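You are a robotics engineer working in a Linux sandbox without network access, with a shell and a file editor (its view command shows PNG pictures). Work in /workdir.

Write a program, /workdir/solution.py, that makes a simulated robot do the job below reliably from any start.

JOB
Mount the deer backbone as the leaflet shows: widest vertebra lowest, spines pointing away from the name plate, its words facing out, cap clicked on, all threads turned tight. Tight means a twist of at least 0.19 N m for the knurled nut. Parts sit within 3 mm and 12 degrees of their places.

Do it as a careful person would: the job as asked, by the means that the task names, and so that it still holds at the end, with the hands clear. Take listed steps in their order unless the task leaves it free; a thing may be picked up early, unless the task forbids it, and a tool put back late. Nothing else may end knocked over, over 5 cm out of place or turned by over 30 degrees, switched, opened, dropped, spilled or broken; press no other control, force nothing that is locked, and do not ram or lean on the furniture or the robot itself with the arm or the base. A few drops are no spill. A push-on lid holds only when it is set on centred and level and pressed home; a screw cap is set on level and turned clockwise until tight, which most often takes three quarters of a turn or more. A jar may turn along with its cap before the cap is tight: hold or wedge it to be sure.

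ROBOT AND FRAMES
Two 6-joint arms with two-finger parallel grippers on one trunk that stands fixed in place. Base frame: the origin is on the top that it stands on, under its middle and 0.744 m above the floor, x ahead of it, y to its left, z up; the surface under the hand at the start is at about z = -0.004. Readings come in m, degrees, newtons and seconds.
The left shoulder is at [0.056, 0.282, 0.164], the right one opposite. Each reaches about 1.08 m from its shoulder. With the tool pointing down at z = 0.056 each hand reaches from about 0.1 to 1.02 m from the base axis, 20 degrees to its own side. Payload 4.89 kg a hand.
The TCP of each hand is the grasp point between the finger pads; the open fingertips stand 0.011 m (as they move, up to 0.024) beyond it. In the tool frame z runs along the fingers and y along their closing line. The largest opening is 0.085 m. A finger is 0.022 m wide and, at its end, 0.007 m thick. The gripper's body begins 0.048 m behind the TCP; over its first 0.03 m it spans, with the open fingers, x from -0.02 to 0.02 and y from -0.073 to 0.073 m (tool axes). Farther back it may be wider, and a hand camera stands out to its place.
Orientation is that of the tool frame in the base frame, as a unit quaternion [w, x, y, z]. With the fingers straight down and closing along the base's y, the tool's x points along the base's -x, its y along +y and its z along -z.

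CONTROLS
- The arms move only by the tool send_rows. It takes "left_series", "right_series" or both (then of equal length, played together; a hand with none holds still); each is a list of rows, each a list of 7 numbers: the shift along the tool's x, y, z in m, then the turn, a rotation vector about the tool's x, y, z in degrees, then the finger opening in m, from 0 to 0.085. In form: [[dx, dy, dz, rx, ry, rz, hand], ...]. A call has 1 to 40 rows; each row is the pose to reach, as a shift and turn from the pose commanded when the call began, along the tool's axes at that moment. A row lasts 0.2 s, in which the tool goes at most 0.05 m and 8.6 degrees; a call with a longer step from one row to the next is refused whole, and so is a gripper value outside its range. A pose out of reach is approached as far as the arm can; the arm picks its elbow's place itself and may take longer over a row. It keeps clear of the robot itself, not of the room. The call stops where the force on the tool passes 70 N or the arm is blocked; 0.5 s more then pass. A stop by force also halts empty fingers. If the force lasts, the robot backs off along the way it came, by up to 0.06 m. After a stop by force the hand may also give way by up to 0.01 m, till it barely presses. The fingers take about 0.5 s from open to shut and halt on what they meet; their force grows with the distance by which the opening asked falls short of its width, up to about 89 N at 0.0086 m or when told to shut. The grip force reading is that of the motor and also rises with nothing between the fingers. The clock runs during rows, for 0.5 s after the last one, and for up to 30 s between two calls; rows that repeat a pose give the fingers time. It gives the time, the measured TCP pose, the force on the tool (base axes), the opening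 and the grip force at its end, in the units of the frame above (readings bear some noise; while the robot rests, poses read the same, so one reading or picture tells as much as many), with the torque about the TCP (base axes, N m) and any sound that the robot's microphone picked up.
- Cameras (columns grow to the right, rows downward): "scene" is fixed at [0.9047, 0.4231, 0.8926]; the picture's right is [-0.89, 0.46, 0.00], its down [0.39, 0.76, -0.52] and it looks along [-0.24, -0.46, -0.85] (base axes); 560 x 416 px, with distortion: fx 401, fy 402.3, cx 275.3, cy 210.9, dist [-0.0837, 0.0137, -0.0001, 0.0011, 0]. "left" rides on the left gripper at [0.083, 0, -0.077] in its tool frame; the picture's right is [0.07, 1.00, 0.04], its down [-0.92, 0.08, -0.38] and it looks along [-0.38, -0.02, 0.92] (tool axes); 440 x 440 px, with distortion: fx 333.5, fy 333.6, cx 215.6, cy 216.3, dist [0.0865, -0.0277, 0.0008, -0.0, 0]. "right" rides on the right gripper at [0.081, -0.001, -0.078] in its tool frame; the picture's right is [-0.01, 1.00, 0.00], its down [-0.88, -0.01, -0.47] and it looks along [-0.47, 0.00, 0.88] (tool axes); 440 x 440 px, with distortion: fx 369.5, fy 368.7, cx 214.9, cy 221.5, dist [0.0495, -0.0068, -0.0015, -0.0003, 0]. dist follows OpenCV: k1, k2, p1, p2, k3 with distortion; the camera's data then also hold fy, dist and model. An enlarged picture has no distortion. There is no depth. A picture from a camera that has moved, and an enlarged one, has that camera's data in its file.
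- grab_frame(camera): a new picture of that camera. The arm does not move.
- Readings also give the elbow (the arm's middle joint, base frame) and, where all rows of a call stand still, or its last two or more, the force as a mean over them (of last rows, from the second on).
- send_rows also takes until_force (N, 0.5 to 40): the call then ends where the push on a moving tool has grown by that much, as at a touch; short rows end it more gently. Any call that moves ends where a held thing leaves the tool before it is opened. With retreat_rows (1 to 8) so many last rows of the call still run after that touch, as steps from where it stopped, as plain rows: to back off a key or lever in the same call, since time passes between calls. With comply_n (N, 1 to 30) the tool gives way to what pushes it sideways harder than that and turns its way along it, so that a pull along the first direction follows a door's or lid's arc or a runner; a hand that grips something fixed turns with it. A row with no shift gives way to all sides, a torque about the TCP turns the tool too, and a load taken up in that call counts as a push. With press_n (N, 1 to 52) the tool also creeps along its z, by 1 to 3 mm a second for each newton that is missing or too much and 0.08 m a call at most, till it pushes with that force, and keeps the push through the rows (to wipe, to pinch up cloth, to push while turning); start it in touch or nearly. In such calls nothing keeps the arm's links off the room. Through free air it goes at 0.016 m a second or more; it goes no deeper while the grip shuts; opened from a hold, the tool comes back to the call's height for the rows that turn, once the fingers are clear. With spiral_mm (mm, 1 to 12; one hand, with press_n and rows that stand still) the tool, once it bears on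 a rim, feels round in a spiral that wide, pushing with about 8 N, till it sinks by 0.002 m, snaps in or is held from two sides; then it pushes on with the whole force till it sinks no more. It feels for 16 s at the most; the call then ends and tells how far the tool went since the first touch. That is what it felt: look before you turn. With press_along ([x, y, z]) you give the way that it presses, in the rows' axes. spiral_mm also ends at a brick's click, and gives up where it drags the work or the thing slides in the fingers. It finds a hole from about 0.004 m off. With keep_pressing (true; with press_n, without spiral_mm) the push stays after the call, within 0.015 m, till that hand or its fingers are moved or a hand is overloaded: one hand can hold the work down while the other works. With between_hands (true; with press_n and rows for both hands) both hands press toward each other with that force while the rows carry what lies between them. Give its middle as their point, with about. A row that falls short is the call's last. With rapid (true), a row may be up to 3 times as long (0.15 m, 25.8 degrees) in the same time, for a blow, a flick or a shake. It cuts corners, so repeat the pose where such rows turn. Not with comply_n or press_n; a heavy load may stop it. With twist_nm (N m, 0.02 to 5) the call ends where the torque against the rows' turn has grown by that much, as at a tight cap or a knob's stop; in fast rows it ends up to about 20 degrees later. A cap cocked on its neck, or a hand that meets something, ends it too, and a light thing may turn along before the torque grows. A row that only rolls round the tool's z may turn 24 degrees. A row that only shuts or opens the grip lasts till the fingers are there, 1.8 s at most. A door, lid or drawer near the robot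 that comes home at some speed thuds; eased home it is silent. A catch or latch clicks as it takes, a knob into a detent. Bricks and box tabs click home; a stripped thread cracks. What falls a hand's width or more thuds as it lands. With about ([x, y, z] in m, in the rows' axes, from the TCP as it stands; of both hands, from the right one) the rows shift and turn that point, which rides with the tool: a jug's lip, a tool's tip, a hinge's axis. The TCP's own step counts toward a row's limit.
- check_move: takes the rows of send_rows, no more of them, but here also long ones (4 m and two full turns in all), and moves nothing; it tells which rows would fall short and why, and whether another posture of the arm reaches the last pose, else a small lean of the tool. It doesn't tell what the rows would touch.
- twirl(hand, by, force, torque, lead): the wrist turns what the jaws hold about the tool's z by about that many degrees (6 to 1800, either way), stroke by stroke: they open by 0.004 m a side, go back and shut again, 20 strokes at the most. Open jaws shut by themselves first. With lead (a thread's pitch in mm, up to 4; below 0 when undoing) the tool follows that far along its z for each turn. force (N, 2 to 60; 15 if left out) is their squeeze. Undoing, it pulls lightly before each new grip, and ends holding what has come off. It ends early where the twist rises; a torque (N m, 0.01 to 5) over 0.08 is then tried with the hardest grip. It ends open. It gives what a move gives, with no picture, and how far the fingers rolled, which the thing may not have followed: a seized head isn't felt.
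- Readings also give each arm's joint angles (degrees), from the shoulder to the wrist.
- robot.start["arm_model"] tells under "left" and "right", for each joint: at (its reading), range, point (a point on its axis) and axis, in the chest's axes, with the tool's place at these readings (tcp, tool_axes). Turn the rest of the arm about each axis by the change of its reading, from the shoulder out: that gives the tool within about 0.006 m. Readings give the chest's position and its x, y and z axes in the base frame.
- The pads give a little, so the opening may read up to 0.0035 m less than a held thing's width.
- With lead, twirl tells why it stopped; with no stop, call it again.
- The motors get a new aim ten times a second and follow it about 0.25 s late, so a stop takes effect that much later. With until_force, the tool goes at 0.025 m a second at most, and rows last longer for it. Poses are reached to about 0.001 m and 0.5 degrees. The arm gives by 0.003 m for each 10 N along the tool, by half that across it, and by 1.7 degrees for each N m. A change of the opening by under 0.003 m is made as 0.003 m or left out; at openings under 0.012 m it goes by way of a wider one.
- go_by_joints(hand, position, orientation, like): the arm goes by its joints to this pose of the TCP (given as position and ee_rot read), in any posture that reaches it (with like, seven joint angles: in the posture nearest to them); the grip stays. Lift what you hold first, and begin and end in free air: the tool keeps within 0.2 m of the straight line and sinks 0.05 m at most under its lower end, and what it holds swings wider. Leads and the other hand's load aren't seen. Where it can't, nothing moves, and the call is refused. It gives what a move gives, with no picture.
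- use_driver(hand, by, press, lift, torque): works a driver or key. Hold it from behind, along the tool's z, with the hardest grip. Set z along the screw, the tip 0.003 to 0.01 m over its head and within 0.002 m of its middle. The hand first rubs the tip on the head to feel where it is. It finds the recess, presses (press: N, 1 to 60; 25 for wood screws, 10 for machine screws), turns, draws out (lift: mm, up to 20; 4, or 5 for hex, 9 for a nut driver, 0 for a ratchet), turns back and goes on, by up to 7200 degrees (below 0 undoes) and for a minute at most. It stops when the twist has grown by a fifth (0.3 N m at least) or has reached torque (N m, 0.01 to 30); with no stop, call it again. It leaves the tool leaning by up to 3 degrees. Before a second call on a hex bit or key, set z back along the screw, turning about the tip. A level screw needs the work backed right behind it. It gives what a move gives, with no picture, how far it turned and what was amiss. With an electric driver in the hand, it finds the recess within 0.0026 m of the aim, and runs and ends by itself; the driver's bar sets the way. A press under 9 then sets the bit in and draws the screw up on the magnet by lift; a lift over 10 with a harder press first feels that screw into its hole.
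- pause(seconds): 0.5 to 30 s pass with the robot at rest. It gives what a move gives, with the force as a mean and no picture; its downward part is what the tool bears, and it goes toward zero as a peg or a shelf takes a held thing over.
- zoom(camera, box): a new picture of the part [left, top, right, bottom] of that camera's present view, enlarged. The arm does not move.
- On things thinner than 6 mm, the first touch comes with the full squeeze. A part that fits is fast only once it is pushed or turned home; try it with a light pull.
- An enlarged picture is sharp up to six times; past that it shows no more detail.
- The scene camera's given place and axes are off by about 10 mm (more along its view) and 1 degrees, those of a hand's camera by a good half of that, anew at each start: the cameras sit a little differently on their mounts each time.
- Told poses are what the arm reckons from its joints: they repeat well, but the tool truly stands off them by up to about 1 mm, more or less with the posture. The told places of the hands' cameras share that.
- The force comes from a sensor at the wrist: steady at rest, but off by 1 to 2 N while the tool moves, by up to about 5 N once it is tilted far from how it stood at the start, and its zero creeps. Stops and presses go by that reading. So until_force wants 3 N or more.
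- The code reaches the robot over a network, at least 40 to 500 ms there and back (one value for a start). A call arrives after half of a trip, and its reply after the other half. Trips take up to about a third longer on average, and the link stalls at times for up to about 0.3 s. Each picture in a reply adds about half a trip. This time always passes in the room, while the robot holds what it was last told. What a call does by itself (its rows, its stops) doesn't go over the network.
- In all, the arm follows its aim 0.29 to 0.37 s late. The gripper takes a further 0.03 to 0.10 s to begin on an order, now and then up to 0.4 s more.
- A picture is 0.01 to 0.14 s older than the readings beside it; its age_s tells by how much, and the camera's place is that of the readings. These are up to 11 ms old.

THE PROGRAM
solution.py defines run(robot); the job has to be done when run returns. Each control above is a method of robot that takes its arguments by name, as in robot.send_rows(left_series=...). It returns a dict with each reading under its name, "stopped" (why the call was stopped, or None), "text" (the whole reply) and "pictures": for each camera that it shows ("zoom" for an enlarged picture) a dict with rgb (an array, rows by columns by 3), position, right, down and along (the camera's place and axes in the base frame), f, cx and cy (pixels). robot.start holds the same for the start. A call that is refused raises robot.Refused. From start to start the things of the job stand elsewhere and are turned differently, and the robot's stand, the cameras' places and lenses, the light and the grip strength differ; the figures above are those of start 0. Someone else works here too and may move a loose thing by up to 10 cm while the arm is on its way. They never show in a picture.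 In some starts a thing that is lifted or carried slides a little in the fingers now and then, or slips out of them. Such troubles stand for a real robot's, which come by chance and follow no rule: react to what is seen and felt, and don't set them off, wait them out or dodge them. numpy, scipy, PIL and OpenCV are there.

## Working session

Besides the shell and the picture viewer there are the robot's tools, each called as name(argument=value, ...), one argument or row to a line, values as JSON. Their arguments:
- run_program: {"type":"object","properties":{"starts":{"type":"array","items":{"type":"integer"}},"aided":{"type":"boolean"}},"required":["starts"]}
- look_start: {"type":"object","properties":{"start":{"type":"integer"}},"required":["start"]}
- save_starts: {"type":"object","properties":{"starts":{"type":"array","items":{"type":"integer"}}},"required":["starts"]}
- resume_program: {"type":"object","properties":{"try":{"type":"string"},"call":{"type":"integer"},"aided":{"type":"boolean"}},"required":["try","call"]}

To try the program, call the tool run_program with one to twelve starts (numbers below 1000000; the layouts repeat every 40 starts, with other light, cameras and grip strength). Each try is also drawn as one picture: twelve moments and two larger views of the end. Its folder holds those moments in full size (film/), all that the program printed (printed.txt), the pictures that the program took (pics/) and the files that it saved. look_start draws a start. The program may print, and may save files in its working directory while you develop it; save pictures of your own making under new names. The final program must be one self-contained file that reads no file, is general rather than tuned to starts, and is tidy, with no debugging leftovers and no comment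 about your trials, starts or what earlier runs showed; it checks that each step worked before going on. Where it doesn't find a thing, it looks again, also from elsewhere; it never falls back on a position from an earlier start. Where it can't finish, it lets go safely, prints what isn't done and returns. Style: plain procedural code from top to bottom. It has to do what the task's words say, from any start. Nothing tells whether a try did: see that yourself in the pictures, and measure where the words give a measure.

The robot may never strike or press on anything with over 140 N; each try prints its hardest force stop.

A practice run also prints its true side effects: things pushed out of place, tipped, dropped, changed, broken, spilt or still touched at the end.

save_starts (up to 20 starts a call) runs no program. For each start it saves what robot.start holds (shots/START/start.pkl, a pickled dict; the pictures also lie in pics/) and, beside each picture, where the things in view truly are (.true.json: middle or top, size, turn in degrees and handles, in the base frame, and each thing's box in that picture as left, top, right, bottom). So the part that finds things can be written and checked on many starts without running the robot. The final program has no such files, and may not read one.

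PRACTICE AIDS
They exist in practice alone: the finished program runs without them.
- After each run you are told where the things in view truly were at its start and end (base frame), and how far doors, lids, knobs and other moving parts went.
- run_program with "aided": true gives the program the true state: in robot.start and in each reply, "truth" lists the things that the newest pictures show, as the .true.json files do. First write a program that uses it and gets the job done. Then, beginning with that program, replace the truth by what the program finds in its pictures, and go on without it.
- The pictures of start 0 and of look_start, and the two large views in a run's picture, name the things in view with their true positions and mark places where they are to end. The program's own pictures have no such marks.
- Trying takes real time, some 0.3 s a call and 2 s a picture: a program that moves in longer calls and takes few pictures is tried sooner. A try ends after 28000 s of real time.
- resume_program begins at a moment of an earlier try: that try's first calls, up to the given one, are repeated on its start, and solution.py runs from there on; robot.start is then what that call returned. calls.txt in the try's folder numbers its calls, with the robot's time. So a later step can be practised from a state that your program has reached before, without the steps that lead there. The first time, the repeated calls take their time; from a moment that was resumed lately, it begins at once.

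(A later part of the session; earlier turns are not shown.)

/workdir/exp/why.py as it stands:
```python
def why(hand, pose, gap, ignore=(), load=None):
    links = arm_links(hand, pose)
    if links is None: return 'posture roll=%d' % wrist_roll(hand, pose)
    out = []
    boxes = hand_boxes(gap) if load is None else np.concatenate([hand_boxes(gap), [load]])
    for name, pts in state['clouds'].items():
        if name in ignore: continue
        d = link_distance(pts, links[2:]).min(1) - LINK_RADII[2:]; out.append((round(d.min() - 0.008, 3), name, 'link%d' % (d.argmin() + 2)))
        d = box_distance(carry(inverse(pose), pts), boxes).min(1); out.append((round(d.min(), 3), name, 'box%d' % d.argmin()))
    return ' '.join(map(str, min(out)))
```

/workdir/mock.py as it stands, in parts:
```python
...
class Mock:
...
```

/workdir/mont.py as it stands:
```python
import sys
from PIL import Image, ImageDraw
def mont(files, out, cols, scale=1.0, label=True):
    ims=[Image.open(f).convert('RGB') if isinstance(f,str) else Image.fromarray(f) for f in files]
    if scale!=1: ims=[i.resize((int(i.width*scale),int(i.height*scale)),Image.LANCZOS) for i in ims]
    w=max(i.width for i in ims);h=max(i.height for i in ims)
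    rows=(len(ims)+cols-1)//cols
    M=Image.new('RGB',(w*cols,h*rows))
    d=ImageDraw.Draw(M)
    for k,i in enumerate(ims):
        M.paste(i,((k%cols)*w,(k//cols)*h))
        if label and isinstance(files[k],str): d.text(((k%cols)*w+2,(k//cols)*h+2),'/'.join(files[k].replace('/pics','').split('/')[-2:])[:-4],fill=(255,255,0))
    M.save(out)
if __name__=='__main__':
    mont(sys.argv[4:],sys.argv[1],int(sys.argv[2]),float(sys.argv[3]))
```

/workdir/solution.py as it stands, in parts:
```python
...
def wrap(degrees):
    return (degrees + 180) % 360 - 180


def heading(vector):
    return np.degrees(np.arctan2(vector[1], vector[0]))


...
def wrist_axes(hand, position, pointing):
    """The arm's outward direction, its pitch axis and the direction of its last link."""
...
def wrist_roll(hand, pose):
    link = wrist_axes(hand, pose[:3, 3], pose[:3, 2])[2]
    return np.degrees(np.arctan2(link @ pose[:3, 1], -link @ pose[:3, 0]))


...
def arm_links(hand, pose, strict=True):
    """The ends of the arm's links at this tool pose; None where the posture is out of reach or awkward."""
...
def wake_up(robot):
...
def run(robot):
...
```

run_program(
  starts=[1,3,4,5,7,8,12,13,18],
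  aided=true,
)

```text
start 1: the program ran to its end; ended at 320 s after 164 calls; force stops 0; side effects: none; picture: runs/011_start1/film.png
truly, at the start (base frame, m): slate specimen stand middle [0.334, -0.078, 0.125], turned 73.0 degrees; loin vertebra middle [0.614, -0.31, 0.014], turned 79.0 degrees; cork disc middle [0.385, 0.223, 0.01], turned 144.0 degrees; loin vertebra middle [0.65, -0.108, 0.014], turned 11.0 degrees; cork disc middle [0.352, 0.276, 0.01], turned -67.0 degrees; loin vertebra middle [0.398, -0.226, 0.013], turned -149.0 degrees; cork disc middle [0.311, 0.327, 0.01], turned -39.0 degrees; loin vertebra middle [0.56, -0.153, 0.013], turned -75.0 degrees; cork disc middle [0.327, 0.182, 0.01], turned -41.0 degrees; loin vertebra middle [0.718, -0.236, 0.012], turned 21.0 degrees; cork disc middle [0.293, 0.237, 0.01], turned -52.0 degrees; loin vertebra middle [0.57, 0.025, 0.012], turned -74.0 degrees; name plate middle [0.439, 0.164, 0.015], turned -63.0 degrees; knurled nut middle [0.35, 0.371, 0.0], turned -18.0 degrees; acorn cap middle [0.256, 0.322, 0.007], turned -69.0 degrees; backbone project board middle [0.416, -0.022, -0.001], turned 124.0 degrees
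truly, at the end (base frame, m): slate specimen stand middle [0.334, -0.078, 0.125], turned 73.0 degrees; loin vertebra middle [0.648, -0.25, 0.014], turned 75.0 degrees; cork disc middle [0.385, 0.223, 0.01], turned 143.0 degrees; loin vertebra middle [0.689, -0.092, 0.005], turned 0.0 degrees; cork disc middle [0.353, 0.276, 0.01], turned -66.0 degrees; loin vertebra middle [0.398, -0.226, 0.013], turned -149.0 degrees; cork disc middle [0.311, 0.327, 0.01], turned -39.0 degrees; loin vertebra middle [0.56, -0.152, 0.013], turned -75.0 degrees; cork disc middle [0.327, 0.182, 0.01], turned -41.0 degrees; loin vertebra middle [0.718, -0.236, 0.012], turned 21.0 degrees; loin vertebra middle [0.571, 0.025, 0.012], turned -73.0 degrees; name plate middle [0.44, 0.165, 0.015], turned -63.0 degrees; knurled nut middle [0.35, 0.371, 0.0], turned -18.0 degrees; backbone project board middle [0.416, -0.022, -0.001], turned 124.0 degrees; backbone leaflet middle [0.178, -0.225, 0.123], turned 123.0 degrees
bone0 right 0.0135 81.3
   MOVED2 {'name': 'loin vertebra', 'centre': [0.648, -0.25, 0.014], 'size': [0.126, 0.055, 0.029], 'yaw': 75.0, 'tilt': 0, 'foot_top_z': [-0.001, 0.029]} {'name': 'loin vertebra', 'centre': [0.614, -0.31, 0.014], 'size': [0.126, 0.055, 0.029], 'yaw': 79.0, 'tilt': 0, 'foot_top_z': [-0.001, 0.029]}
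disc0 left 0.0138 93.5
bone3 right -0.0016 123.7
disc1 left 0.0132 162.0
bone5 right 0.0125 191.9
nut left 0.0129 240.6
cap right -0.0081 265.8
no view top cap
   TROUBLE no free way for the arm
plate left 0.014 269.4
real 341 17:09:46

start 3: the program ran to its end; ended at 278 s after 197 calls; force stops 1, the hardest at 70 N; side effects: none; picture: runs/011_start3/film.png
truly, at the start (base frame, m): slate specimen stand middle [0.529, -0.02, 0.128], turned -36.0 degrees; loin vertebra middle [0.493, -0.312, 0.018], turned 99.0 degrees; cork disc middle [0.609, 0.2, 0.014], turned 89.0 degrees; loin vertebra middle [0.593, -0.22, 0.017], turned 130.0 degrees; cork disc middle [0.611, 0.264, 0.014], turned 100.0 degrees; loin vertebra middle [0.516, -0.199, 0.017], turned -12.0 degrees; cork disc middle [0.611, 0.333, 0.014], turned 69.0 degrees; loin vertebra middle [0.602, -0.336, 0.016], turned -106.0 degrees; cork disc middle [0.539, 0.2, 0.014], turned 88.0 degrees; loin vertebra middle [0.359, -0.36, 0.016], turned 34.0 degrees; cork disc middle [0.542, 0.267, 0.014], turned -100.0 degrees; loin vertebra middle [0.464, 0.196, 0.015], turned 20.0 degrees; name plate middle [0.592, 0.114, 0.019], turned -104.0 degrees; knurled nut middle [0.653, 0.406, 0.001], turned -97.0 degrees; acorn cap middle [0.458, 0.3, 0.01], turned 28.0 degrees; backbone project board middle [0.497, -0.016, 0.003], turned 89.0 degrees
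truly, at the end (base frame, m): slate specimen stand middle [0.529, -0.02, 0.128], turned -36.0 degrees; loin vertebra middle [0.493, -0.313, 0.018], turned 99.0 degrees; cork disc middle [0.61, 0.199, 0.014], turned 89.0 degrees; loin vertebra middle [0.593, -0.221, 0.017], turned 130.0 degrees; cork disc middle [0.612, 0.263, 0.014], turned 100.0 degrees; loin vertebra middle [0.516, -0.2, 0.017], turned -12.0 degrees; cork disc middle [0.611, 0.332, 0.014], turned 69.0 degrees; loin vertebra middle [0.602, -0.337, 0.016], turned -106.0 degrees; cork disc middle [0.54, 0.2, 0.014], turned 88.0 degrees; loin vertebra middle [0.359, -0.36, 0.016], turned 34.0 degrees; cork disc middle [0.543, 0.266, 0.014], turned -100.0 degrees; loin vertebra middle [0.465, 0.196, 0.015], turned 20.0 degrees; name plate middle [0.592, 0.114, 0.019], turned -104.0 degrees; knurled nut middle [0.652, 0.406, 0.001], turned -98.0 degrees; acorn cap middle [0.458, 0.3, 0.01], turned 28.0 degrees; backbone project board middle [0.497, -0.016, 0.003], turned 89.0 degrees
bone0 right 0.0137 60.8
disc0 left 0.0137 93.8
bone3 right 0.0137 114.8
disc1 left 0.0142 142.9
bone5 right 0.0053 164.6
nut left 0.014 192.0
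   STOP stopped in row 3 (left hand): the force on the tool passed its limit at 70 N (the readings are from after the stop); the commanded pose is now the measured one 213.8
cap left 0.013 216.1
plate left 0.0139 246.2
real 316 17:09:27

start 4: the program ran to its end; ended at 275 s after 190 calls; force stops 0; side effects: none; picture: runs/011_start4/film.png
truly, at the start (base frame, m): slate specimen stand middle [0.47, -0.07, 0.123], turned 103.0 degrees; loin vertebra middle [0.54, -0.424, 0.014], turned 50.0 degrees; cork disc middle [0.576, 0.169, 0.01], turned 93.0 degrees; loin vertebra middle [0.618, -0.178, 0.014], turned 132.0 degrees; cork disc middle [0.573, 0.235, 0.01], turned 113.0 degrees; loin vertebra middle [0.367, -0.181, 0.013], turned 27.0 degrees; cork disc middle [0.57, 0.294, 0.01], turned 93.0 degrees; loin vertebra middle [0.648, -0.407, 0.009], turned 72.0 degrees; cork disc middle [0.506, 0.165, 0.01], turned 97.0 degrees; loin vertebra middle [0.448, -0.311, 0.012], turned 7.0 degrees; cork disc middle [0.505, 0.226, 0.01], turned -68.0 degrees; loin vertebra middle [0.613, 0.012, 0.012], turned 27.0 degrees; name plate middle [0.58, 0.073, 0.016], turned -87.0 degrees; knurled nut middle [0.431, 0.13, 0.006], turned -163.0 degrees; acorn cap middle [0.511, 0.336, 0.007], turned -80.0 degrees; backbone project board middle [0.48, -0.052, 0.0], turned 93.0 degrees
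truly, at the end (base frame, m): slate specimen stand middle [0.47, -0.07, 0.123], turned 103.0 degrees; loin vertebra middle [0.539, -0.425, 0.014], turned 47.0 degrees; cork disc middle [0.575, 0.17, 0.01], turned 88.0 degrees; loin vertebra middle [0.618, -0.178, 0.014], turned 132.0 degrees; cork disc middle [0.572, 0.235, 0.01], turned 114.0 degrees; loin vertebra middle [0.367, -0.181, 0.013], turned 27.0 degrees; cork disc middle [0.57, 0.294, 0.01], turned 93.0 degrees; loin vertebra middle [0.648, -0.407, 0.009], turned 72.0 degrees; cork disc middle [0.506, 0.165, 0.01], turned 97.0 degrees; loin vertebra middle [0.448, -0.311, 0.012], turned 7.0 degrees; cork disc middle [0.505, 0.226, 0.01], turned -68.0 degrees; loin vertebra middle [0.615, 0.012, 0.012], turned 34.0 degrees; name plate middle [0.58, 0.073, 0.016], turned -87.0 degrees; knurled nut middle [0.431, 0.13, 0.006], turned -163.0 degrees; acorn cap middle [0.511, 0.337, 0.007], turned -81.0 degrees; backbone project board middle [0.48, -0.052, 0.0], turned 93.0 degrees
bone0 right 0.0141 62.9
disc0 left 0.0138 90.6
bone3 right 0.0023 115.8
disc1 left 0.0145 138.6
bone5 right -0.0096 161.9
nut left 0.0146 190.3
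cap left 0.0146 215.1
plate left 0.0079 241.5
real 308 17:10:14

start 5: the program ran to its end; ended at 268 s after 173 calls; force stops 0; side effects: none; picture: runs/011_start5/film.png
truly, at the start (base frame, m): slate specimen stand middle [0.532, -0.033, 0.12], turned -91.0 degrees; loin vertebra middle [0.428, -0.458, 0.015], turned -73.0 degrees; cork disc middle [0.626, 0.076, 0.011], turned -93.0 degrees; loin vertebra middle [0.55, -0.315, 0.014], turned -9.0 degrees; cork disc middle [0.637, 0.135, 0.011], turned 62.0 degrees; loin vertebra middle [0.513, -0.491, 0.014], turned 88.0 degrees; cork disc middle [0.648, 0.196, 0.011], turned -80.0 degrees; loin vertebra middle [0.441, -0.251, 0.014], turned 46.0 degrees; cork disc middle [0.559, 0.089, 0.011], turned -80.0 degrees; loin vertebra middle [0.385, -0.082, 0.013], turned -167.0 degrees; cork disc middle [0.572, 0.143, 0.011], turned -125.0 degrees; loin vertebra middle [0.347, -0.171, 0.013], turned -110.0 degrees; name plate middle [0.606, -0.018, 0.017], turned -101.0 degrees; knurled nut middle [0.484, 0.099, 0.007], turned 56.0 degrees; acorn cap middle [0.618, 0.296, -0.001], turned 99.0 degrees; backbone project board middle [0.483, -0.112, 0.001], turned 79.0 degrees
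truly, at the end (base frame, m): slate specimen stand middle [0.532, -0.033, 0.12], turned -91.0 degrees; loin vertebra middle [0.428, -0.458, 0.015], turned -73.0 degrees; cork disc middle [0.627, 0.076, 0.011], turned -93.0 degrees; loin vertebra middle [0.55, -0.315, 0.014], turned -9.0 degrees; cork disc middle [0.637, 0.135, 0.011], turned 61.0 degrees; loin vertebra middle [0.513, -0.491, 0.014], turned 88.0 degrees; cork disc middle [0.648, 0.196, 0.011], turned -80.0 degrees; loin vertebra middle [0.441, -0.25, 0.014], turned 46.0 degrees; cork disc middle [0.559, 0.089, 0.011], turned -80.0 degrees; loin vertebra middle [0.385, -0.082, 0.013], turned -167.0 degrees; cork disc middle [0.572, 0.143, 0.011], turned -125.0 degrees; loin vertebra middle [0.347, -0.172, 0.013], turned -110.0 degrees; name plate middle [0.606, -0.018, 0.017], turned -101.0 degrees; knurled nut middle [0.483, 0.099, 0.007], turned 56.0 degrees; acorn cap middle [0.618, 0.296, -0.001], turned 99.0 degrees; backbone project board middle [0.483, -0.112, 0.001], turned 79.0 degrees
bone0 right 0.0132 70.5
disc0 left 0.013 97.8
bone3 right 0.0138 123.5
disc1 left 0.0134 156.8
bone5 right 0.0133 183.8
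nut left 0.0146 211.8
cap left -1.0024 239.0
plate left -0.0267 254.8
no view hover plate
real 278 17:08:47

start 7: the program ran to its end; ended at 257 s after 183 calls; force stops 0; side effects: none; picture: runs/011_start7/film.png
truly, at the start (base frame, m): slate specimen stand middle [0.386, -0.17, 0.134], turned 79.0 degrees; loin vertebra middle [0.382, -0.567, 0.023], turned 128.0 degrees; cork disc middle [0.609, 0.015, 0.019], turned 84.0 degrees; loin vertebra middle [0.619, -0.418, 0.023], turned -178.0 degrees; cork disc middle [0.614, 0.081, 0.019], turned -76.0 degrees; loin vertebra middle [0.399, -0.389, 0.022], turned 92.0 degrees; cork disc middle [0.616, 0.144, 0.019], turned 92.0 degrees; loin vertebra middle [0.586, -0.59, 0.022], turned -155.0 degrees; cork disc middle [0.546, 0.017, 0.019], turned -69.0 degrees; loin vertebra middle [0.632, -0.249, 0.021], turned -141.0 degrees; cork disc middle [0.545, 0.085, 0.019], turned -67.0 degrees; loin vertebra middle [0.354, -0.29, 0.021], turned 129.0 degrees; name plate middle [0.626, -0.065, 0.024], turned -78.0 degrees; knurled nut middle [0.632, -0.138, 0.015], turned -1.0 degrees; acorn cap middle [0.489, 0.14, 0.016], turned -67.0 degrees; backbone leaflet middle [0.188, -0.088, 0.132], turned 80.0 degrees
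truly, at the end (base frame, m): slate specimen stand middle [0.391, -0.17, 0.134], turned 82.0 degrees; loin vertebra middle [0.382, -0.566, 0.023], turned 128.0 degrees; cork disc middle [0.609, 0.015, 0.019], turned 84.0 degrees; loin vertebra middle [0.619, -0.418, 0.023], turned -178.0 degrees; cork disc middle [0.614, 0.081, 0.019], turned -75.0 degrees; loin vertebra middle [0.399, -0.389, 0.022], turned 92.0 degrees; cork disc middle [0.616, 0.144, 0.019], turned 92.0 degrees; loin vertebra middle [0.586, -0.591, 0.022], turned -155.0 degrees; cork disc middle [0.546, 0.017, 0.019], turned -69.0 degrees; loin vertebra middle [0.632, -0.249, 0.021], turned -141.0 degrees; cork disc middle [0.545, 0.085, 0.019], turned -67.0 degrees; loin vertebra middle [0.354, -0.29, 0.021], turned 129.0 degrees; name plate middle [0.627, -0.065, 0.024], turned -78.0 degrees; knurled nut middle [0.632, -0.138, 0.015], turned -1.0 degrees; acorn cap middle [0.489, 0.14, 0.016], turned -67.0 degrees; backbone project board middle [0.493, -0.2, 0.008], turned 87.0 degrees
no view stand_all 
no view stand_all 
no view stand_all 
bone0 right 0.0135 52.8
disc0 left 0.0131 75.9
   STAND MOVED {'name': 'slate specimen stand', 'centre': [0.389, -0.17, 0.134], 'size': [0.147, 0.108, 0.251], 'yaw': 81.0, 'tilt': 0, 'foot_top_z': [0.008, 0.259]}
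bone3 right 0.0139 99.0
disc1 left 0.0135 127.5
bone5 right 0.0064 150.0
nut left 0.0117 174.2
cap left 0.0145 199.3
plate left 0.0121 228.0
no view back plate
real 353 17:10:46

start 8: the program ran to its end; ended at 269 s after 166 calls; force stops 0; side effects: none; picture: runs/011_start8/film.png
truly, at the start (base frame, m): slate specimen stand middle [0.279, 0.072, 0.124], turned 60.0 degrees; loin vertebra middle [0.586, -0.303, 0.019], turned -47.0 degrees; cork disc middle [0.442, 0.172, 0.015], turned 101.0 degrees; loin vertebra middle [0.656, -0.122, 0.019], turned 17.0 degrees; cork disc middle [0.41, 0.224, 0.015], turned -59.0 degrees; loin vertebra middle [0.541, -0.141, 0.018], turned 10.0 degrees; cork disc middle [0.378, 0.275, 0.015], turned -26.0 degrees; loin vertebra middle [0.73, -0.306, 0.018], turned 130.0 degrees; cork disc middle [0.384, 0.139, 0.015], turned -45.0 degrees; loin vertebra middle [0.405, -0.143, 0.017], turned -34.0 degrees; cork disc middle [0.349, 0.188, 0.015], turned -59.0 degrees; loin vertebra middle [0.449, -0.261, 0.017], turned -78.0 degrees; name plate middle [0.476, 0.074, 0.02], turned -48.0 degrees; knurled nut middle [0.418, 0.322, 0.003], turned -97.0 degrees; acorn cap middle [0.24, 0.212, 0.012], turned 68.0 degrees; backbone project board middle [0.467, -0.056, 0.005], turned 123.0 degrees
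truly, at the end (base frame, m): slate specimen stand middle [0.279, 0.072, 0.124], turned 60.0 degrees; loin vertebra middle [0.587, -0.303, 0.019], turned -47.0 degrees; cork disc middle [0.442, 0.172, 0.015], turned 102.0 degrees; loin vertebra middle [0.656, -0.122, 0.019], turned 17.0 degrees; cork disc middle [0.411, 0.224, 0.015], turned -58.0 degrees; loin vertebra middle [0.541, -0.141, 0.018], turned 10.0 degrees; loin vertebra middle [0.73, -0.306, 0.018], turned 130.0 degrees; cork disc middle [0.384, 0.139, 0.015], turned -45.0 degrees; loin vertebra middle [0.405, -0.143, 0.017], turned -34.0 degrees; cork disc middle [0.35, 0.188, 0.015], turned -59.0 degrees; loin vertebra middle [0.449, -0.261, 0.017], turned -78.0 degrees; name plate middle [0.476, 0.075, 0.02], turned -48.0 degrees; knurled nut middle [0.417, 0.323, 0.003], turned -97.0 degrees; acorn cap middle [0.24, 0.212, 0.012], turned 69.0 degrees; backbone project board middle [0.467, -0.056, 0.005], turned 123.0 degrees; backbone leaflet middle [0.26, -0.264, 0.13], turned 117.0 degrees
bone0 right 0.0142 78.2
disc0 left 0.0145 108.5
bone3 right 0.0127 133.4
disc1 left 0.0139 164.8
bone5 left -0.0081 189.7
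nut left 0.0136 223.5
cap right -0.0465 248.3
no view hover cap
no view hover cap
no view hover cap
plate right -0.0064 256.1
   STOP stopped in row 10 (right hand): the arm was blocked (upper arm on something outside); the commanded pose is now the measured one 268.5
   TROUBLE stopped in row 10 (right hand): the arm was blocked (upper arm on something outside); the commanded pose is now the measured one
real 304 17:09:42

start 12: the program ran to its end; ended at 257 s after 181 calls; force stops 0; side effects: none; picture: runs/011_start12/film.png
truly, at the start (base frame, m): slate specimen stand middle [0.381, -0.059, 0.124], turned 145.0 degrees; loin vertebra middle [0.631, -0.092, 0.016], turned -161.0 degrees; cork disc middle [0.329, 0.164, 0.013], turned -44.0 degrees; loin vertebra middle [0.625, -0.242, 0.016], turned 13.0 degrees; cork disc middle [0.288, 0.205, 0.013], turned 147.0 degrees; loin vertebra middle [0.562, -0.177, 0.015], turned 37.0 degrees; cork disc middle [0.239, 0.245, 0.013], turned 134.0 degrees; loin vertebra middle [0.501, -0.305, 0.015], turned 59.0 degrees; cork disc middle [0.287, 0.115, 0.013], turned 129.0 degrees; loin vertebra middle [0.808, -0.228, 0.014], turned -170.0 degrees; cork disc middle [0.24, 0.152, 0.013], turned 130.0 degrees; loin vertebra middle [0.489, 0.032, 0.014], turned 140.0 degrees; name plate middle [0.403, 0.1, 0.018], turned -41.0 degrees; knurled nut middle [0.286, 0.026, 0.009], turned -91.0 degrees; acorn cap middle [0.085, 0.21, 0.001], turned 27.0 degrees; backbone leaflet middle [0.241, -0.293, 0.126], turned 134.0 degrees
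truly, at the end (base frame, m): slate specimen stand middle [0.381, -0.059, 0.124], turned 145.0 degrees; loin vertebra middle [0.635, -0.091, 0.016], turned -164.0 degrees; cork disc middle [0.33, 0.163, 0.013], turned -45.0 degrees; loin vertebra middle [0.625, -0.242, 0.016], turned 13.0 degrees; cork disc middle [0.288, 0.205, 0.013], turned 148.0 degrees; loin vertebra middle [0.562, -0.177, 0.015], turned 37.0 degrees; cork disc middle [0.239, 0.245, 0.013], turned 134.0 degrees; loin vertebra middle [0.503, -0.304, 0.015], turned 61.0 degrees; cork disc middle [0.288, 0.115, 0.013], turned 129.0 degrees; loin vertebra middle [0.808, -0.228, 0.014], turned -170.0 degrees; cork disc middle [0.24, 0.152, 0.013], turned 130.0 degrees; loin vertebra middle [0.488, 0.033, 0.014], turned 137.0 degrees; name plate middle [0.39, 0.086, 0.008], turned -41.0 degrees; knurled nut middle [0.286, 0.026, 0.009], turned -104.0 degrees; acorn cap middle [0.085, 0.21, 0.001], turned 27.0 degrees; backbone project board middle [0.423, -0.057, 0.002], turned 139.0 degrees
bone0 right 0.0134 60.9
disc0 left 0.0136 85.3
bone3 left -0.0092 109.2
disc1 left 0.013 142.5
bone5 left -0.0059 166.4
nut left 0.0144 184.1
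cap right -0.0067 207.3
   TROUBLE no free way for the arm
plate left 0.0138 215.2
real 304 17:09:10

start 13: the program ran to its end; ended at 280 s after 176 calls; force stops 0; side effects: bone acorn is still touched; picture: runs/011_start13/film.png
truly, at the start (base frame, m): slate specimen stand middle [0.428, 0.086, 0.129], turned -53.0 degrees; loin vertebra middle [0.497, -0.436, 0.018], turned 126.0 degrees; cork disc middle [0.6, 0.132, 0.014], turned 109.0 degrees; loin vertebra middle [0.647, -0.042, 0.018], turned 97.0 degrees; cork disc middle [0.601, 0.199, 0.014], turned -76.0 degrees; loin vertebra middle [0.471, -0.176, 0.017], turned -54.0 degrees; cork disc middle [0.598, 0.263, 0.014], turned 105.0 degrees; loin vertebra middle [0.683, -0.429, 0.013], turned 50.0 degrees; cork disc middle [0.538, 0.129, 0.014], turned -79.0 degrees; loin vertebra middle [0.376, -0.265, 0.016], turned 88.0 degrees; cork disc middle [0.533, 0.191, 0.014], turned -106.0 degrees; loin vertebra middle [0.638, -0.238, 0.016], turned 61.0 degrees; name plate middle [0.625, 0.042, 0.019], turned -88.0 degrees; knurled nut middle [0.614, -0.136, 0.011], turned -46.0 degrees; acorn cap middle [0.525, 0.331, 0.002], turned 164.0 degrees; backbone project board middle [0.508, -0.091, 0.004], turned 93.0 degrees
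truly, at the end (base frame, m): slate specimen stand middle [0.426, 0.087, 0.129], turned -53.0 degrees; loin vertebra middle [0.497, -0.435, 0.018], turned 127.0 degrees; cork disc middle [0.597, 0.133, 0.014], turned 109.0 degrees; loin vertebra middle [0.654, -0.043, 0.021], turned 102.0 degrees; cork disc middle [0.599, 0.2, 0.014], turned -75.0 degrees; cork disc middle [0.595, 0.264, 0.014], turned 105.0 degrees; loin vertebra middle [0.684, -0.427, 0.013], turned 49.0 degrees; cork disc middle [0.535, 0.13, 0.014], turned -79.0 degrees; cork disc middle [0.53, 0.192, 0.014], turned -106.0 degrees; loin vertebra middle [0.638, -0.236, 0.016], turned 62.0 degrees; name plate middle [0.611, 0.043, 0.014], turned -88.0 degrees; knurled nut middle [0.613, -0.134, 0.011], turned -45.0 degrees; acorn cap middle [0.378, 0.579, 0.339], turned -64.0 degrees; backbone project board middle [0.507, -0.09, 0.004], turned 93.0 degrees; carousel vane middle [0.519, 0.1, -0.287], turned 93.0 degrees; carousel vane middle [0.528, -0.045, -0.287], turned 93.0 degrees
bone0 right 0.014 70.1
disc0 left 0.0138 104.1
bone3 right 0.0131 128.9
disc1 left 0.0141 152.6
bone5 right 0.0134 177.2
nut left 0.012 204.8
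cap left 0.0136 233.1
   STOP stopped in row 23 (left hand): the arm was blocked; the commanded pose is now the measured one 249.4
   TROUBLE stopped in row 23 (left hand): the arm was blocked; the commanded pose is now the measured one
plate right -0.0075 249.4
   MOVED {'name': 'name plate', 'centre': [0.611, 0.043, 0.014], 'size': [0.059, 0.003, 0.031], 'yaw': -88.0, 'tilt': 90, 'foot_top_z': [0.012, 0.015]} {'name': 'name plate', 'centre': [0.625, 0.042, 0.019], 'size': [0.059, 0.003, 0.031], 'yaw': -88.0, 'tilt': 0, 'foot_top_z': [0.004, 0.035]}
real 313 17:09:53

start 18: the program ran to its end; ended at 256 s after 185 calls; force stops 0; side effects: none; picture: runs/011_start18/film.png
truly, at the start (base frame, m): slate specimen stand middle [0.459, -0.156, 0.132], turned 85.0 degrees; loin vertebra middle [0.465, -0.555, 0.019], turned -47.0 degrees; cork disc middle [0.672, 0.016, 0.015], turned -101.0 degrees; loin vertebra middle [0.655, -0.326, 0.018], turned 179.0 degrees; cork disc middle [0.679, 0.081, 0.015], turned -93.0 degrees; loin vertebra middle [0.613, -0.603, 0.018], turned -145.0 degrees; cork disc middle [0.682, 0.143, 0.015], turned -77.0 degrees; loin vertebra middle [0.404, -0.443, 0.017], turned 125.0 degrees; cork disc middle [0.603, 0.022, 0.015], turned 76.0 degrees; loin vertebra middle [0.501, -0.362, 0.017], turned -125.0 degrees; cork disc middle [0.609, 0.089, 0.015], turned -90.0 degrees; loin vertebra middle [0.641, -0.176, 0.016], turned 2.0 degrees; name plate middle [0.648, -0.067, 0.02], turned -101.0 degrees; knurled nut middle [0.727, 0.073, 0.008], turned -102.0 degrees; acorn cap middle [0.521, 0.081, 0.011], turned -82.0 degrees; backbone leaflet middle [0.217, -0.12, 0.128], turned 83.0 degrees
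truly, at the end (base frame, m): slate specimen stand middle [0.459, -0.156, 0.132], turned 85.0 degrees; loin vertebra middle [0.467, -0.555, 0.019], turned -47.0 degrees; cork disc middle [0.673, 0.016, 0.015], turned -102.0 degrees; loin vertebra middle [0.655, -0.326, 0.018], turned 179.0 degrees; cork disc middle [0.679, 0.08, 0.015], turned -93.0 degrees; loin vertebra middle [0.613, -0.603, 0.018], turned -145.0 degrees; cork disc middle [0.682, 0.143, 0.015], turned -77.0 degrees; loin vertebra middle [0.404, -0.443, 0.017], turned 125.0 degrees; cork disc middle [0.603, 0.022, 0.015], turned 76.0 degrees; loin vertebra middle [0.501, -0.362, 0.017], turned -125.0 degrees; cork disc middle [0.609, 0.089, 0.015], turned -90.0 degrees; loin vertebra middle [0.642, -0.176, 0.016], turned 2.0 degrees; name plate middle [0.648, -0.066, 0.02], turned -100.0 degrees; knurled nut middle [0.727, 0.073, 0.007], turned -104.0 degrees; acorn cap middle [0.521, 0.081, 0.011], turned -82.0 degrees; backbone project board middle [0.536, -0.195, 0.004], turned 84.0 degrees
bone0 right 0.0142 59.8
disc0 left 0.0122 86.8
bone3 right 0.0132 111.3
disc1 left 0.0128 134.4
bone5 right 0.0089 156.1
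nut left 0.0124 182.7
cap left 0.014 202.8
plate left 0.0122 228.9
no view back plate
real 322 17:10:00
```

```bash
cd /workdir
python3 - <<'EOF'
import pickle,numpy as np,glob
np.set_printoptions(precision=1,suppress=True,linewidth=160)
KIND = {'slate': 'stand', 'loin ': 'bone', 'cork ': 'disc', 'name ': 'plate', 'knurl': 'nut', 'acorn': 'cap'}
for s in (1,3,4,5,7,8,12,13,18):
    L=pickle.load(open(f'runs/011_start{s}/log.pkl','rb')); o={}; ex={}
    for v in L['views']:
        for t in v['truth'] or []:
            if t['name'][:5] not in KIND: ex.setdefault(t['name'],[]); k=(t['centre'],t['yaw'],t['tilt']); (k in ex[t['name']]) or ex[t['name']].append(k)
        if v['tag'].startswith('held'):
            c=[t for t in v['truth'] if KIND.get(t['name'][:5],'x')==v['name'].rstrip('012345')]
            T=np.linalg.inv(v['tool']); e=[(1000*(T[:3,:3]@t['centre']+T[:3,3]),t['tilt']) for t in c]
            e=min(e,key=lambda a:np.linalg.norm(a[0])) if e else None
            o.setdefault(v['name'],[]).append((e,v['gap']))
    print(s,end=': ')
    for n,l in o.items():
        if any(e is None for e,g in l): print(n,'unseen',end='; '); continue
        P=np.array([e[0] for e,g in l]); print(n,round(np.ptp(P,axis=0).max(),1),max(e[1] for e,g in l),end='; ')
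    print('\n    ',{k:v for k,v in ex.items() if 'leaf' in k or 'board' in k}, [k for k in ex if not('leaf' in k or 'board' in k)])
EOF
```

```text
1: disc0 0.6 1; bone3 1.0 1; disc1 0.8 1; bone5 0.7 1; plate 0.9 0; 
     {'backbone project board': [([0.416, -0.022, -0.001], 124.0, 0)], 'backbone leaflet': [([0.178, -0.226, 0.123], 123.0, 0), ([0.178, -0.225, 0.123], 123.0, 0)]} []
3: bone0 0.5 1; disc0 0.7 1; bone3 1.0 1; disc1 0.9 0; bone5 0.7 1; nut 1.3 1; cap 0.9 90; plate 0.5 1; 
     {'backbone leaflet': [([0.187, -0.062, 0.127], 93.0, 0), ([0.201, -0.067, 0.127], 96.0, 0)], 'backbone project board': [([0.497, -0.016, 0.003], 89.0, 0)]} []
4: bone0 3.2 1; disc0 1.5 0; disc1 0.5 0; bone5 2.7 2; nut 0.6 0; cap 1.1 90; plate 1.1 1; 
     {'backbone project board': [([0.48, -0.052, 0.0], 93.0, 0)], 'backbone leaflet': [([0.169, -0.052, 0.124], 95.0, 0)]} []
5: bone0 0.9 0; disc0 0.7 0; bone3 0.7 0; disc1 0.9 0; bone5 0.8 1; nut 0.8 0; 
     {'backbone project board': [([0.483, -0.112, 0.001], 79.0, 0)]} []
7: bone0 1.3 1; disc0 0.9 1; bone3 1.3 0; disc1 0.7 0; bone5 0.9 3; nut 0.7 0; cap 0.9 90; plate 0.6 1; 
     {'backbone leaflet': [([0.188, -0.088, 0.132], 80.0, 0), ([0.201, -0.096, 0.132], 84.0, 0), ([0.214, -0.103, 0.132], 87.0, 0), ([0.224, -0.113, 0.132], 92.0, 0), ([0.223, -0.115, 0.132], 93.0, 0), ([0.222, -0.118, 0.132], 95.0, 0), ([0.221, -0.118, 0.132], 95.0, 0), ([0.216, -0.116, 0.132], 94.0, 0), ([0.214, -0.117, 0.132], 93.0, 0)], 'backbone project board': [([0.493, -0.2, 0.008], 87.0, 0)]} []
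8: bone0 1.1 0; disc0 0.5 0; bone3 1.2 1; disc1 0.8 1; bone5 1.3 1; nut 1.0 1; 
     {'backbone project board': [([0.467, -0.056, 0.005], 123.0, 0)], 'backbone leaflet': [([0.228, -0.278, 0.13], 116.0, 0), ([0.242, -0.272, 0.13], 116.0, 0), ([0.26, -0.264, 0.13], 117.0, 0)]} []
12: bone0 3.2 2; disc0 1.0 0; bone3 1.6 0; disc1 0.8 0; bone5 2.0 1; nut 1.1 0; plate 2.3 2; 
     {'backbone leaflet': [([0.241, -0.293, 0.126], 134.0, 0), ([0.252, -0.287, 0.126], 132.0, 0), ([0.253, -0.284, 0.126], 131.0, 0)], 'backbone project board': [([0.423, -0.057, 0.002], 139.0, 0)]} []
13: bone0 1.4 0; disc0 0.8 1; disc1 0.9 0; bone5 1.6 1; nut 0.9 0; cap 0.0 90; 
     {'backbone project board': [([0.508, -0.091, 0.004], 93.0, 0), ([0.507, -0.09, 0.004], 93.0, 0)], 'backbone leaflet': [([0.185, -0.015, 0.128], 94.0, 0), ([0.188, -0.016, 0.128], 94.0, 0), ([0.193, -0.017, 0.128], 95.0, 0)]} ['carousel vane']
18: bone0 0.5 0; disc0 1.0 0; bone3 0.8 0; disc1 1.0 1; bone5 1.1 0; cap 0.6 90; plate 1.0 0; 
     {'backbone leaflet': [([0.217, -0.12, 0.128], 83.0, 0), ([0.243, -0.129, 0.128], 89.0, 0), ([0.26, -0.136, 0.128], 92.0, 0), ([0.261, -0.136, 0.128], 92.0, 0)], 'backbone project board': [([0.536, -0.195, 0.004], 84.0, 0)]} []
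```

```bash
cd /workdir
awk '$2>225 && $2<256' runs/011_start13/calls.txt | tr '\n' ';'; ls runs/011_start13/film; python3 - <<'EOF'
import pickle,numpy as np,cv2
np.set_printoptions(precision=3,suppress=True,linewidth=160)
import sys; sys.path.insert(0,'/workdir'); import mock
exec(open('/workdir/solution.py').read()); wake_up(mock.Mock(13))
L=pickle.load(open(f'runs/011_start13/log.pkl','rb'))
for v in L['views']:
    if v['name']=='cap': print(v['tag'],v['t'],v['tool'][:3,3],v['tool'][:3,2],wrist_roll('left',v['tool']), arm_links('left',v['tool'],False)[[3,5]].ravel())
EOF
```

```text
147 225.2 s zoom;148 225.6 s zoom;149 225.9 s zoom;150 228.7 s send_rows;151 229.0 s zoom;152 230.5 s send_rows;153 231.8 s send_rows;154 233.1 s send_rows;155 236.2 s send_rows;156 236.5 s zoom;157 238.2 s send_rows;158 238.4 s zoom;159 240.2 s send_rows;160 241.7 s send_rows;161 243.6 s send_rows;162 243.9 s zoom;163 249.4 s send_rows;164 254.9 s send_rows;00_0s.png
01_20s.png
02_35s.png
03_54s.png
04_71s.png
05_97s.png
06_117s.png
07_142s.png
08_170s.png
09_200s.png
10_238s.png
11_280s.png
top 236.2 [0.511  0.2723 0.1123] [ 0.0532  0.1971 -0.9789] 98.27733750931948 [0.1098 0.4132 0.5859 0.4173 0.3709 0.3466 0.3793 0.2409 0.346  0.4981 0.2246 0.3492]
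hover 238.2 [0.5249 0.3301 0.0807] [ 0.  0. -1.] 111.34089862164231 [0.1219 0.426  0.5843 0.4125 0.4539 0.3227 0.4055 0.3186 0.3227 0.5249 0.3301 0.3227]
held 243.6 [0.523  0.3296 0.0649] [-0.0092  0.0056 -0.9999] 111.26377992775453 [0.1347 0.4269 0.5822 0.4134 0.4525 0.3078 0.4057 0.3173 0.3079 0.5252 0.3283 0.3069]
```

```bash
cd /workdir && cat > tmp/dbg.py <<'EOF'
import sys; sys.path.insert(0,'/workdir')
import mock, numpy as np, os, io, contextlib
os.chdir('/workdir/tmp')
exec(open('/workdir/solution.py').read()+open('/workdir/exp/why.py').read())
_f=follow
def follow(hand,way):
    if abs(way[-1][2,2])<0.1:
        for i,p in enumerate(way):
            L=arm_links(hand,p); o,pt,l=wrist_axes(hand,p[:3,3],p[:3,2]); up=L[1,1]-L[1,0]; fo=L[3,1]-L[3,0]
            a=lambda v: heading((v@o,v[2]))
            if i%2==0: sys.stderr.write(f'{i+1} {p[:3,3].round(2)} {p[:3,2].round(2)} pan {heading(o):.0f} lift {90-a(up):.0f} elbow {a(up)-a(fo):.0f} w1 {90+wrap(a(l)-a(fo)):.0f} w2 {np.degrees(np.arccos(p[:3,2]@pt)):.0f} roll {wrist_roll(hand,p):.0f}\n')
    _f(hand,way)
with contextlib.redirect_stdout(io.StringIO()): run(mock.Mock(13))
EOF
python3 tmp/dbg.py; python3 mont.py tmp/m.png 2 1 runs/011_start13/film/10* runs/011_start13/film/11*
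```

```text
1 [0.52 0.33 0.11] [ 0. -0. -1.] pan 5 lift 5 elbow 121 w1 126 w2 90 roll 111
3 [0.52 0.33 0.2 ] [ 0. -0. -1.] pan 5 lift -1 elbow 114 w1 112 w2 90 roll 111
5 [0.52 0.33 0.28] [ 0. -0. -1.] pan 5 lift -4 elbow 104 w1 99 w2 90 roll 111
7 [0.51 0.31 0.28] [ 0.11 -0.03 -0.99] pan 4 lift -9 elbow 109 w1 106 w2 92 roll 100
9 [0.5  0.28 0.28] [ 0.23 -0.06 -0.97] pan 2 lift -13 elbow 116 w1 116 w2 94 roll 89
11 [0.49 0.26 0.28] [ 0.38 -0.1  -0.92] pan -1 lift -18 elbow 123 w1 128 w2 96 roll 78
13 [0.48 0.23 0.28] [ 0.54 -0.14 -0.83] pan -3 lift -21 elbow 131 w1 143 w2 96 roll 67
15 [0.47 0.21 0.28] [ 0.68 -0.18 -0.71] pan -7 lift -22 elbow 139 w1 161 w2 96 roll 56
17 [0.46 0.19 0.28] [ 0.8  -0.22 -0.55] pan -12 lift -18 elbow 145 w1 183 w2 92 roll 45
19 [0.44 0.16 0.28] [ 0.89 -0.24 -0.39] pan -19 lift -9 elbow 149 w1 206 w2 86 roll 33
21 [0.43 0.14 0.28] [ 0.94 -0.25 -0.24] pan -26 lift 2 elbow 149 w1 227 w2 79 roll 22
23 [0.42 0.11 0.28] [ 0.96 -0.26 -0.11] pan -33 lift 13 elbow 147 w1 243 w2 72 roll 11
25 [0.41 0.09 0.28] [ 0.97 -0.26 -0.  ] pan -39 lift 21 elbow 143 w1 254 w2 66 roll -0
```

View /workdir/tmp/m.png

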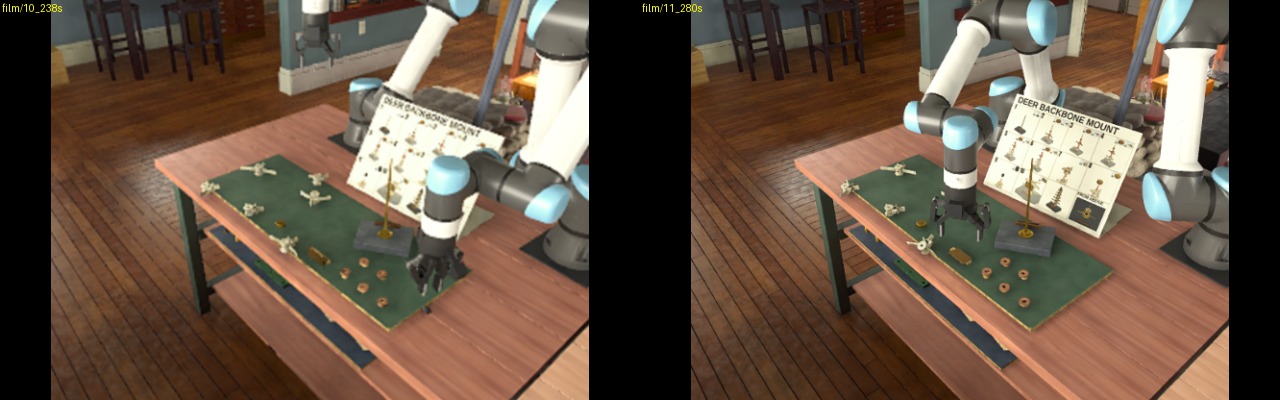

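```bash
cd /workdir && python3 - <<'EOF'
import pickle,numpy as np,cv2
L=pickle.load(open(f'runs/011_start13/log.pkl','rb'))
print([(v['t'],t['centre'][:2],t['yaw']) for v in L['views'] for t in v['truth'] if 'leaflet' in t['name']])
from mont import mont
fs=[]
for s in (1,7,12):
    L=pickle.load(open(f'runs/011_start{s}/log.pkl','rb'))
    for i,v in enumerate([v for v in L['views'] if v['tag'] in('over','survey')][:6]):
        f=f'tmp/{s}_{v["tag"]}_{v["hand"]}{i}.png'; cv2.imwrite(f,v['rgb'][:,:,::-1]); fs.append(f)
mont(fs,'tmp/m.png',6,0.72)
EOF
```

```text
[(19.6, [0.185, -0.015], 94.0), (19.6, [0.185, -0.015], 94.0), (19.6, [0.185, -0.015], 94.0), (24.4, [0.185, -0.015], 94.0), (24.4, [0.185, -0.015], 94.0), (24.4, [0.185, -0.015], 94.0), (29.2, [0.185, -0.015], 94.0), (29.2, [0.185, -0.015], 94.0), (29.2, [0.185, -0.015], 94.0), (34.0, [0.185, -0.015], 94.0), (34.0, [0.185, -0.015], 94.0), (34.0, [0.185, -0.015], 94.0), (55.7, [0.188, -0.016], 94.0), (55.7, [0.188, -0.016], 94.0), (55.7, [0.188, -0.016], 94.0), (60.6, [0.188, -0.016], 94.0), (60.6, [0.188, -0.016], 94.0), (60.6, [0.188, -0.016], 94.0), (70.1, [0.188, -0.016], 94.0), (70.1, [0.188, -0.016], 94.0), (70.1, [0.188, -0.016], 94.0), (90.3, [0.193, -0.017], 95.0), (90.3, [0.193, -0.017], 95.0), (90.3, [0.193, -0.017], 95.0), (120.5, [0.193, -0.017], 95.0), (120.5, [0.193, -0.017], 95.0), (120.5, [0.193, -0.017], 95.0), (169.3, [0.193, -0.017], 95.0), (169.3, [0.193, -0.017], 95.0), (169.3, [0.193, -0.017], 95.0), (195.0, [0.193, -0.017], 95.0), (195.0, [0.193, -0.017], 95.0), (195.0, [0.193, -0.017], 95.0), (225.0, [0.193, -0.017], 95.0), (225.0, [0.193, -0.017], 95.0), (225.0, [0.193, -0.017], 95.0)]
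```

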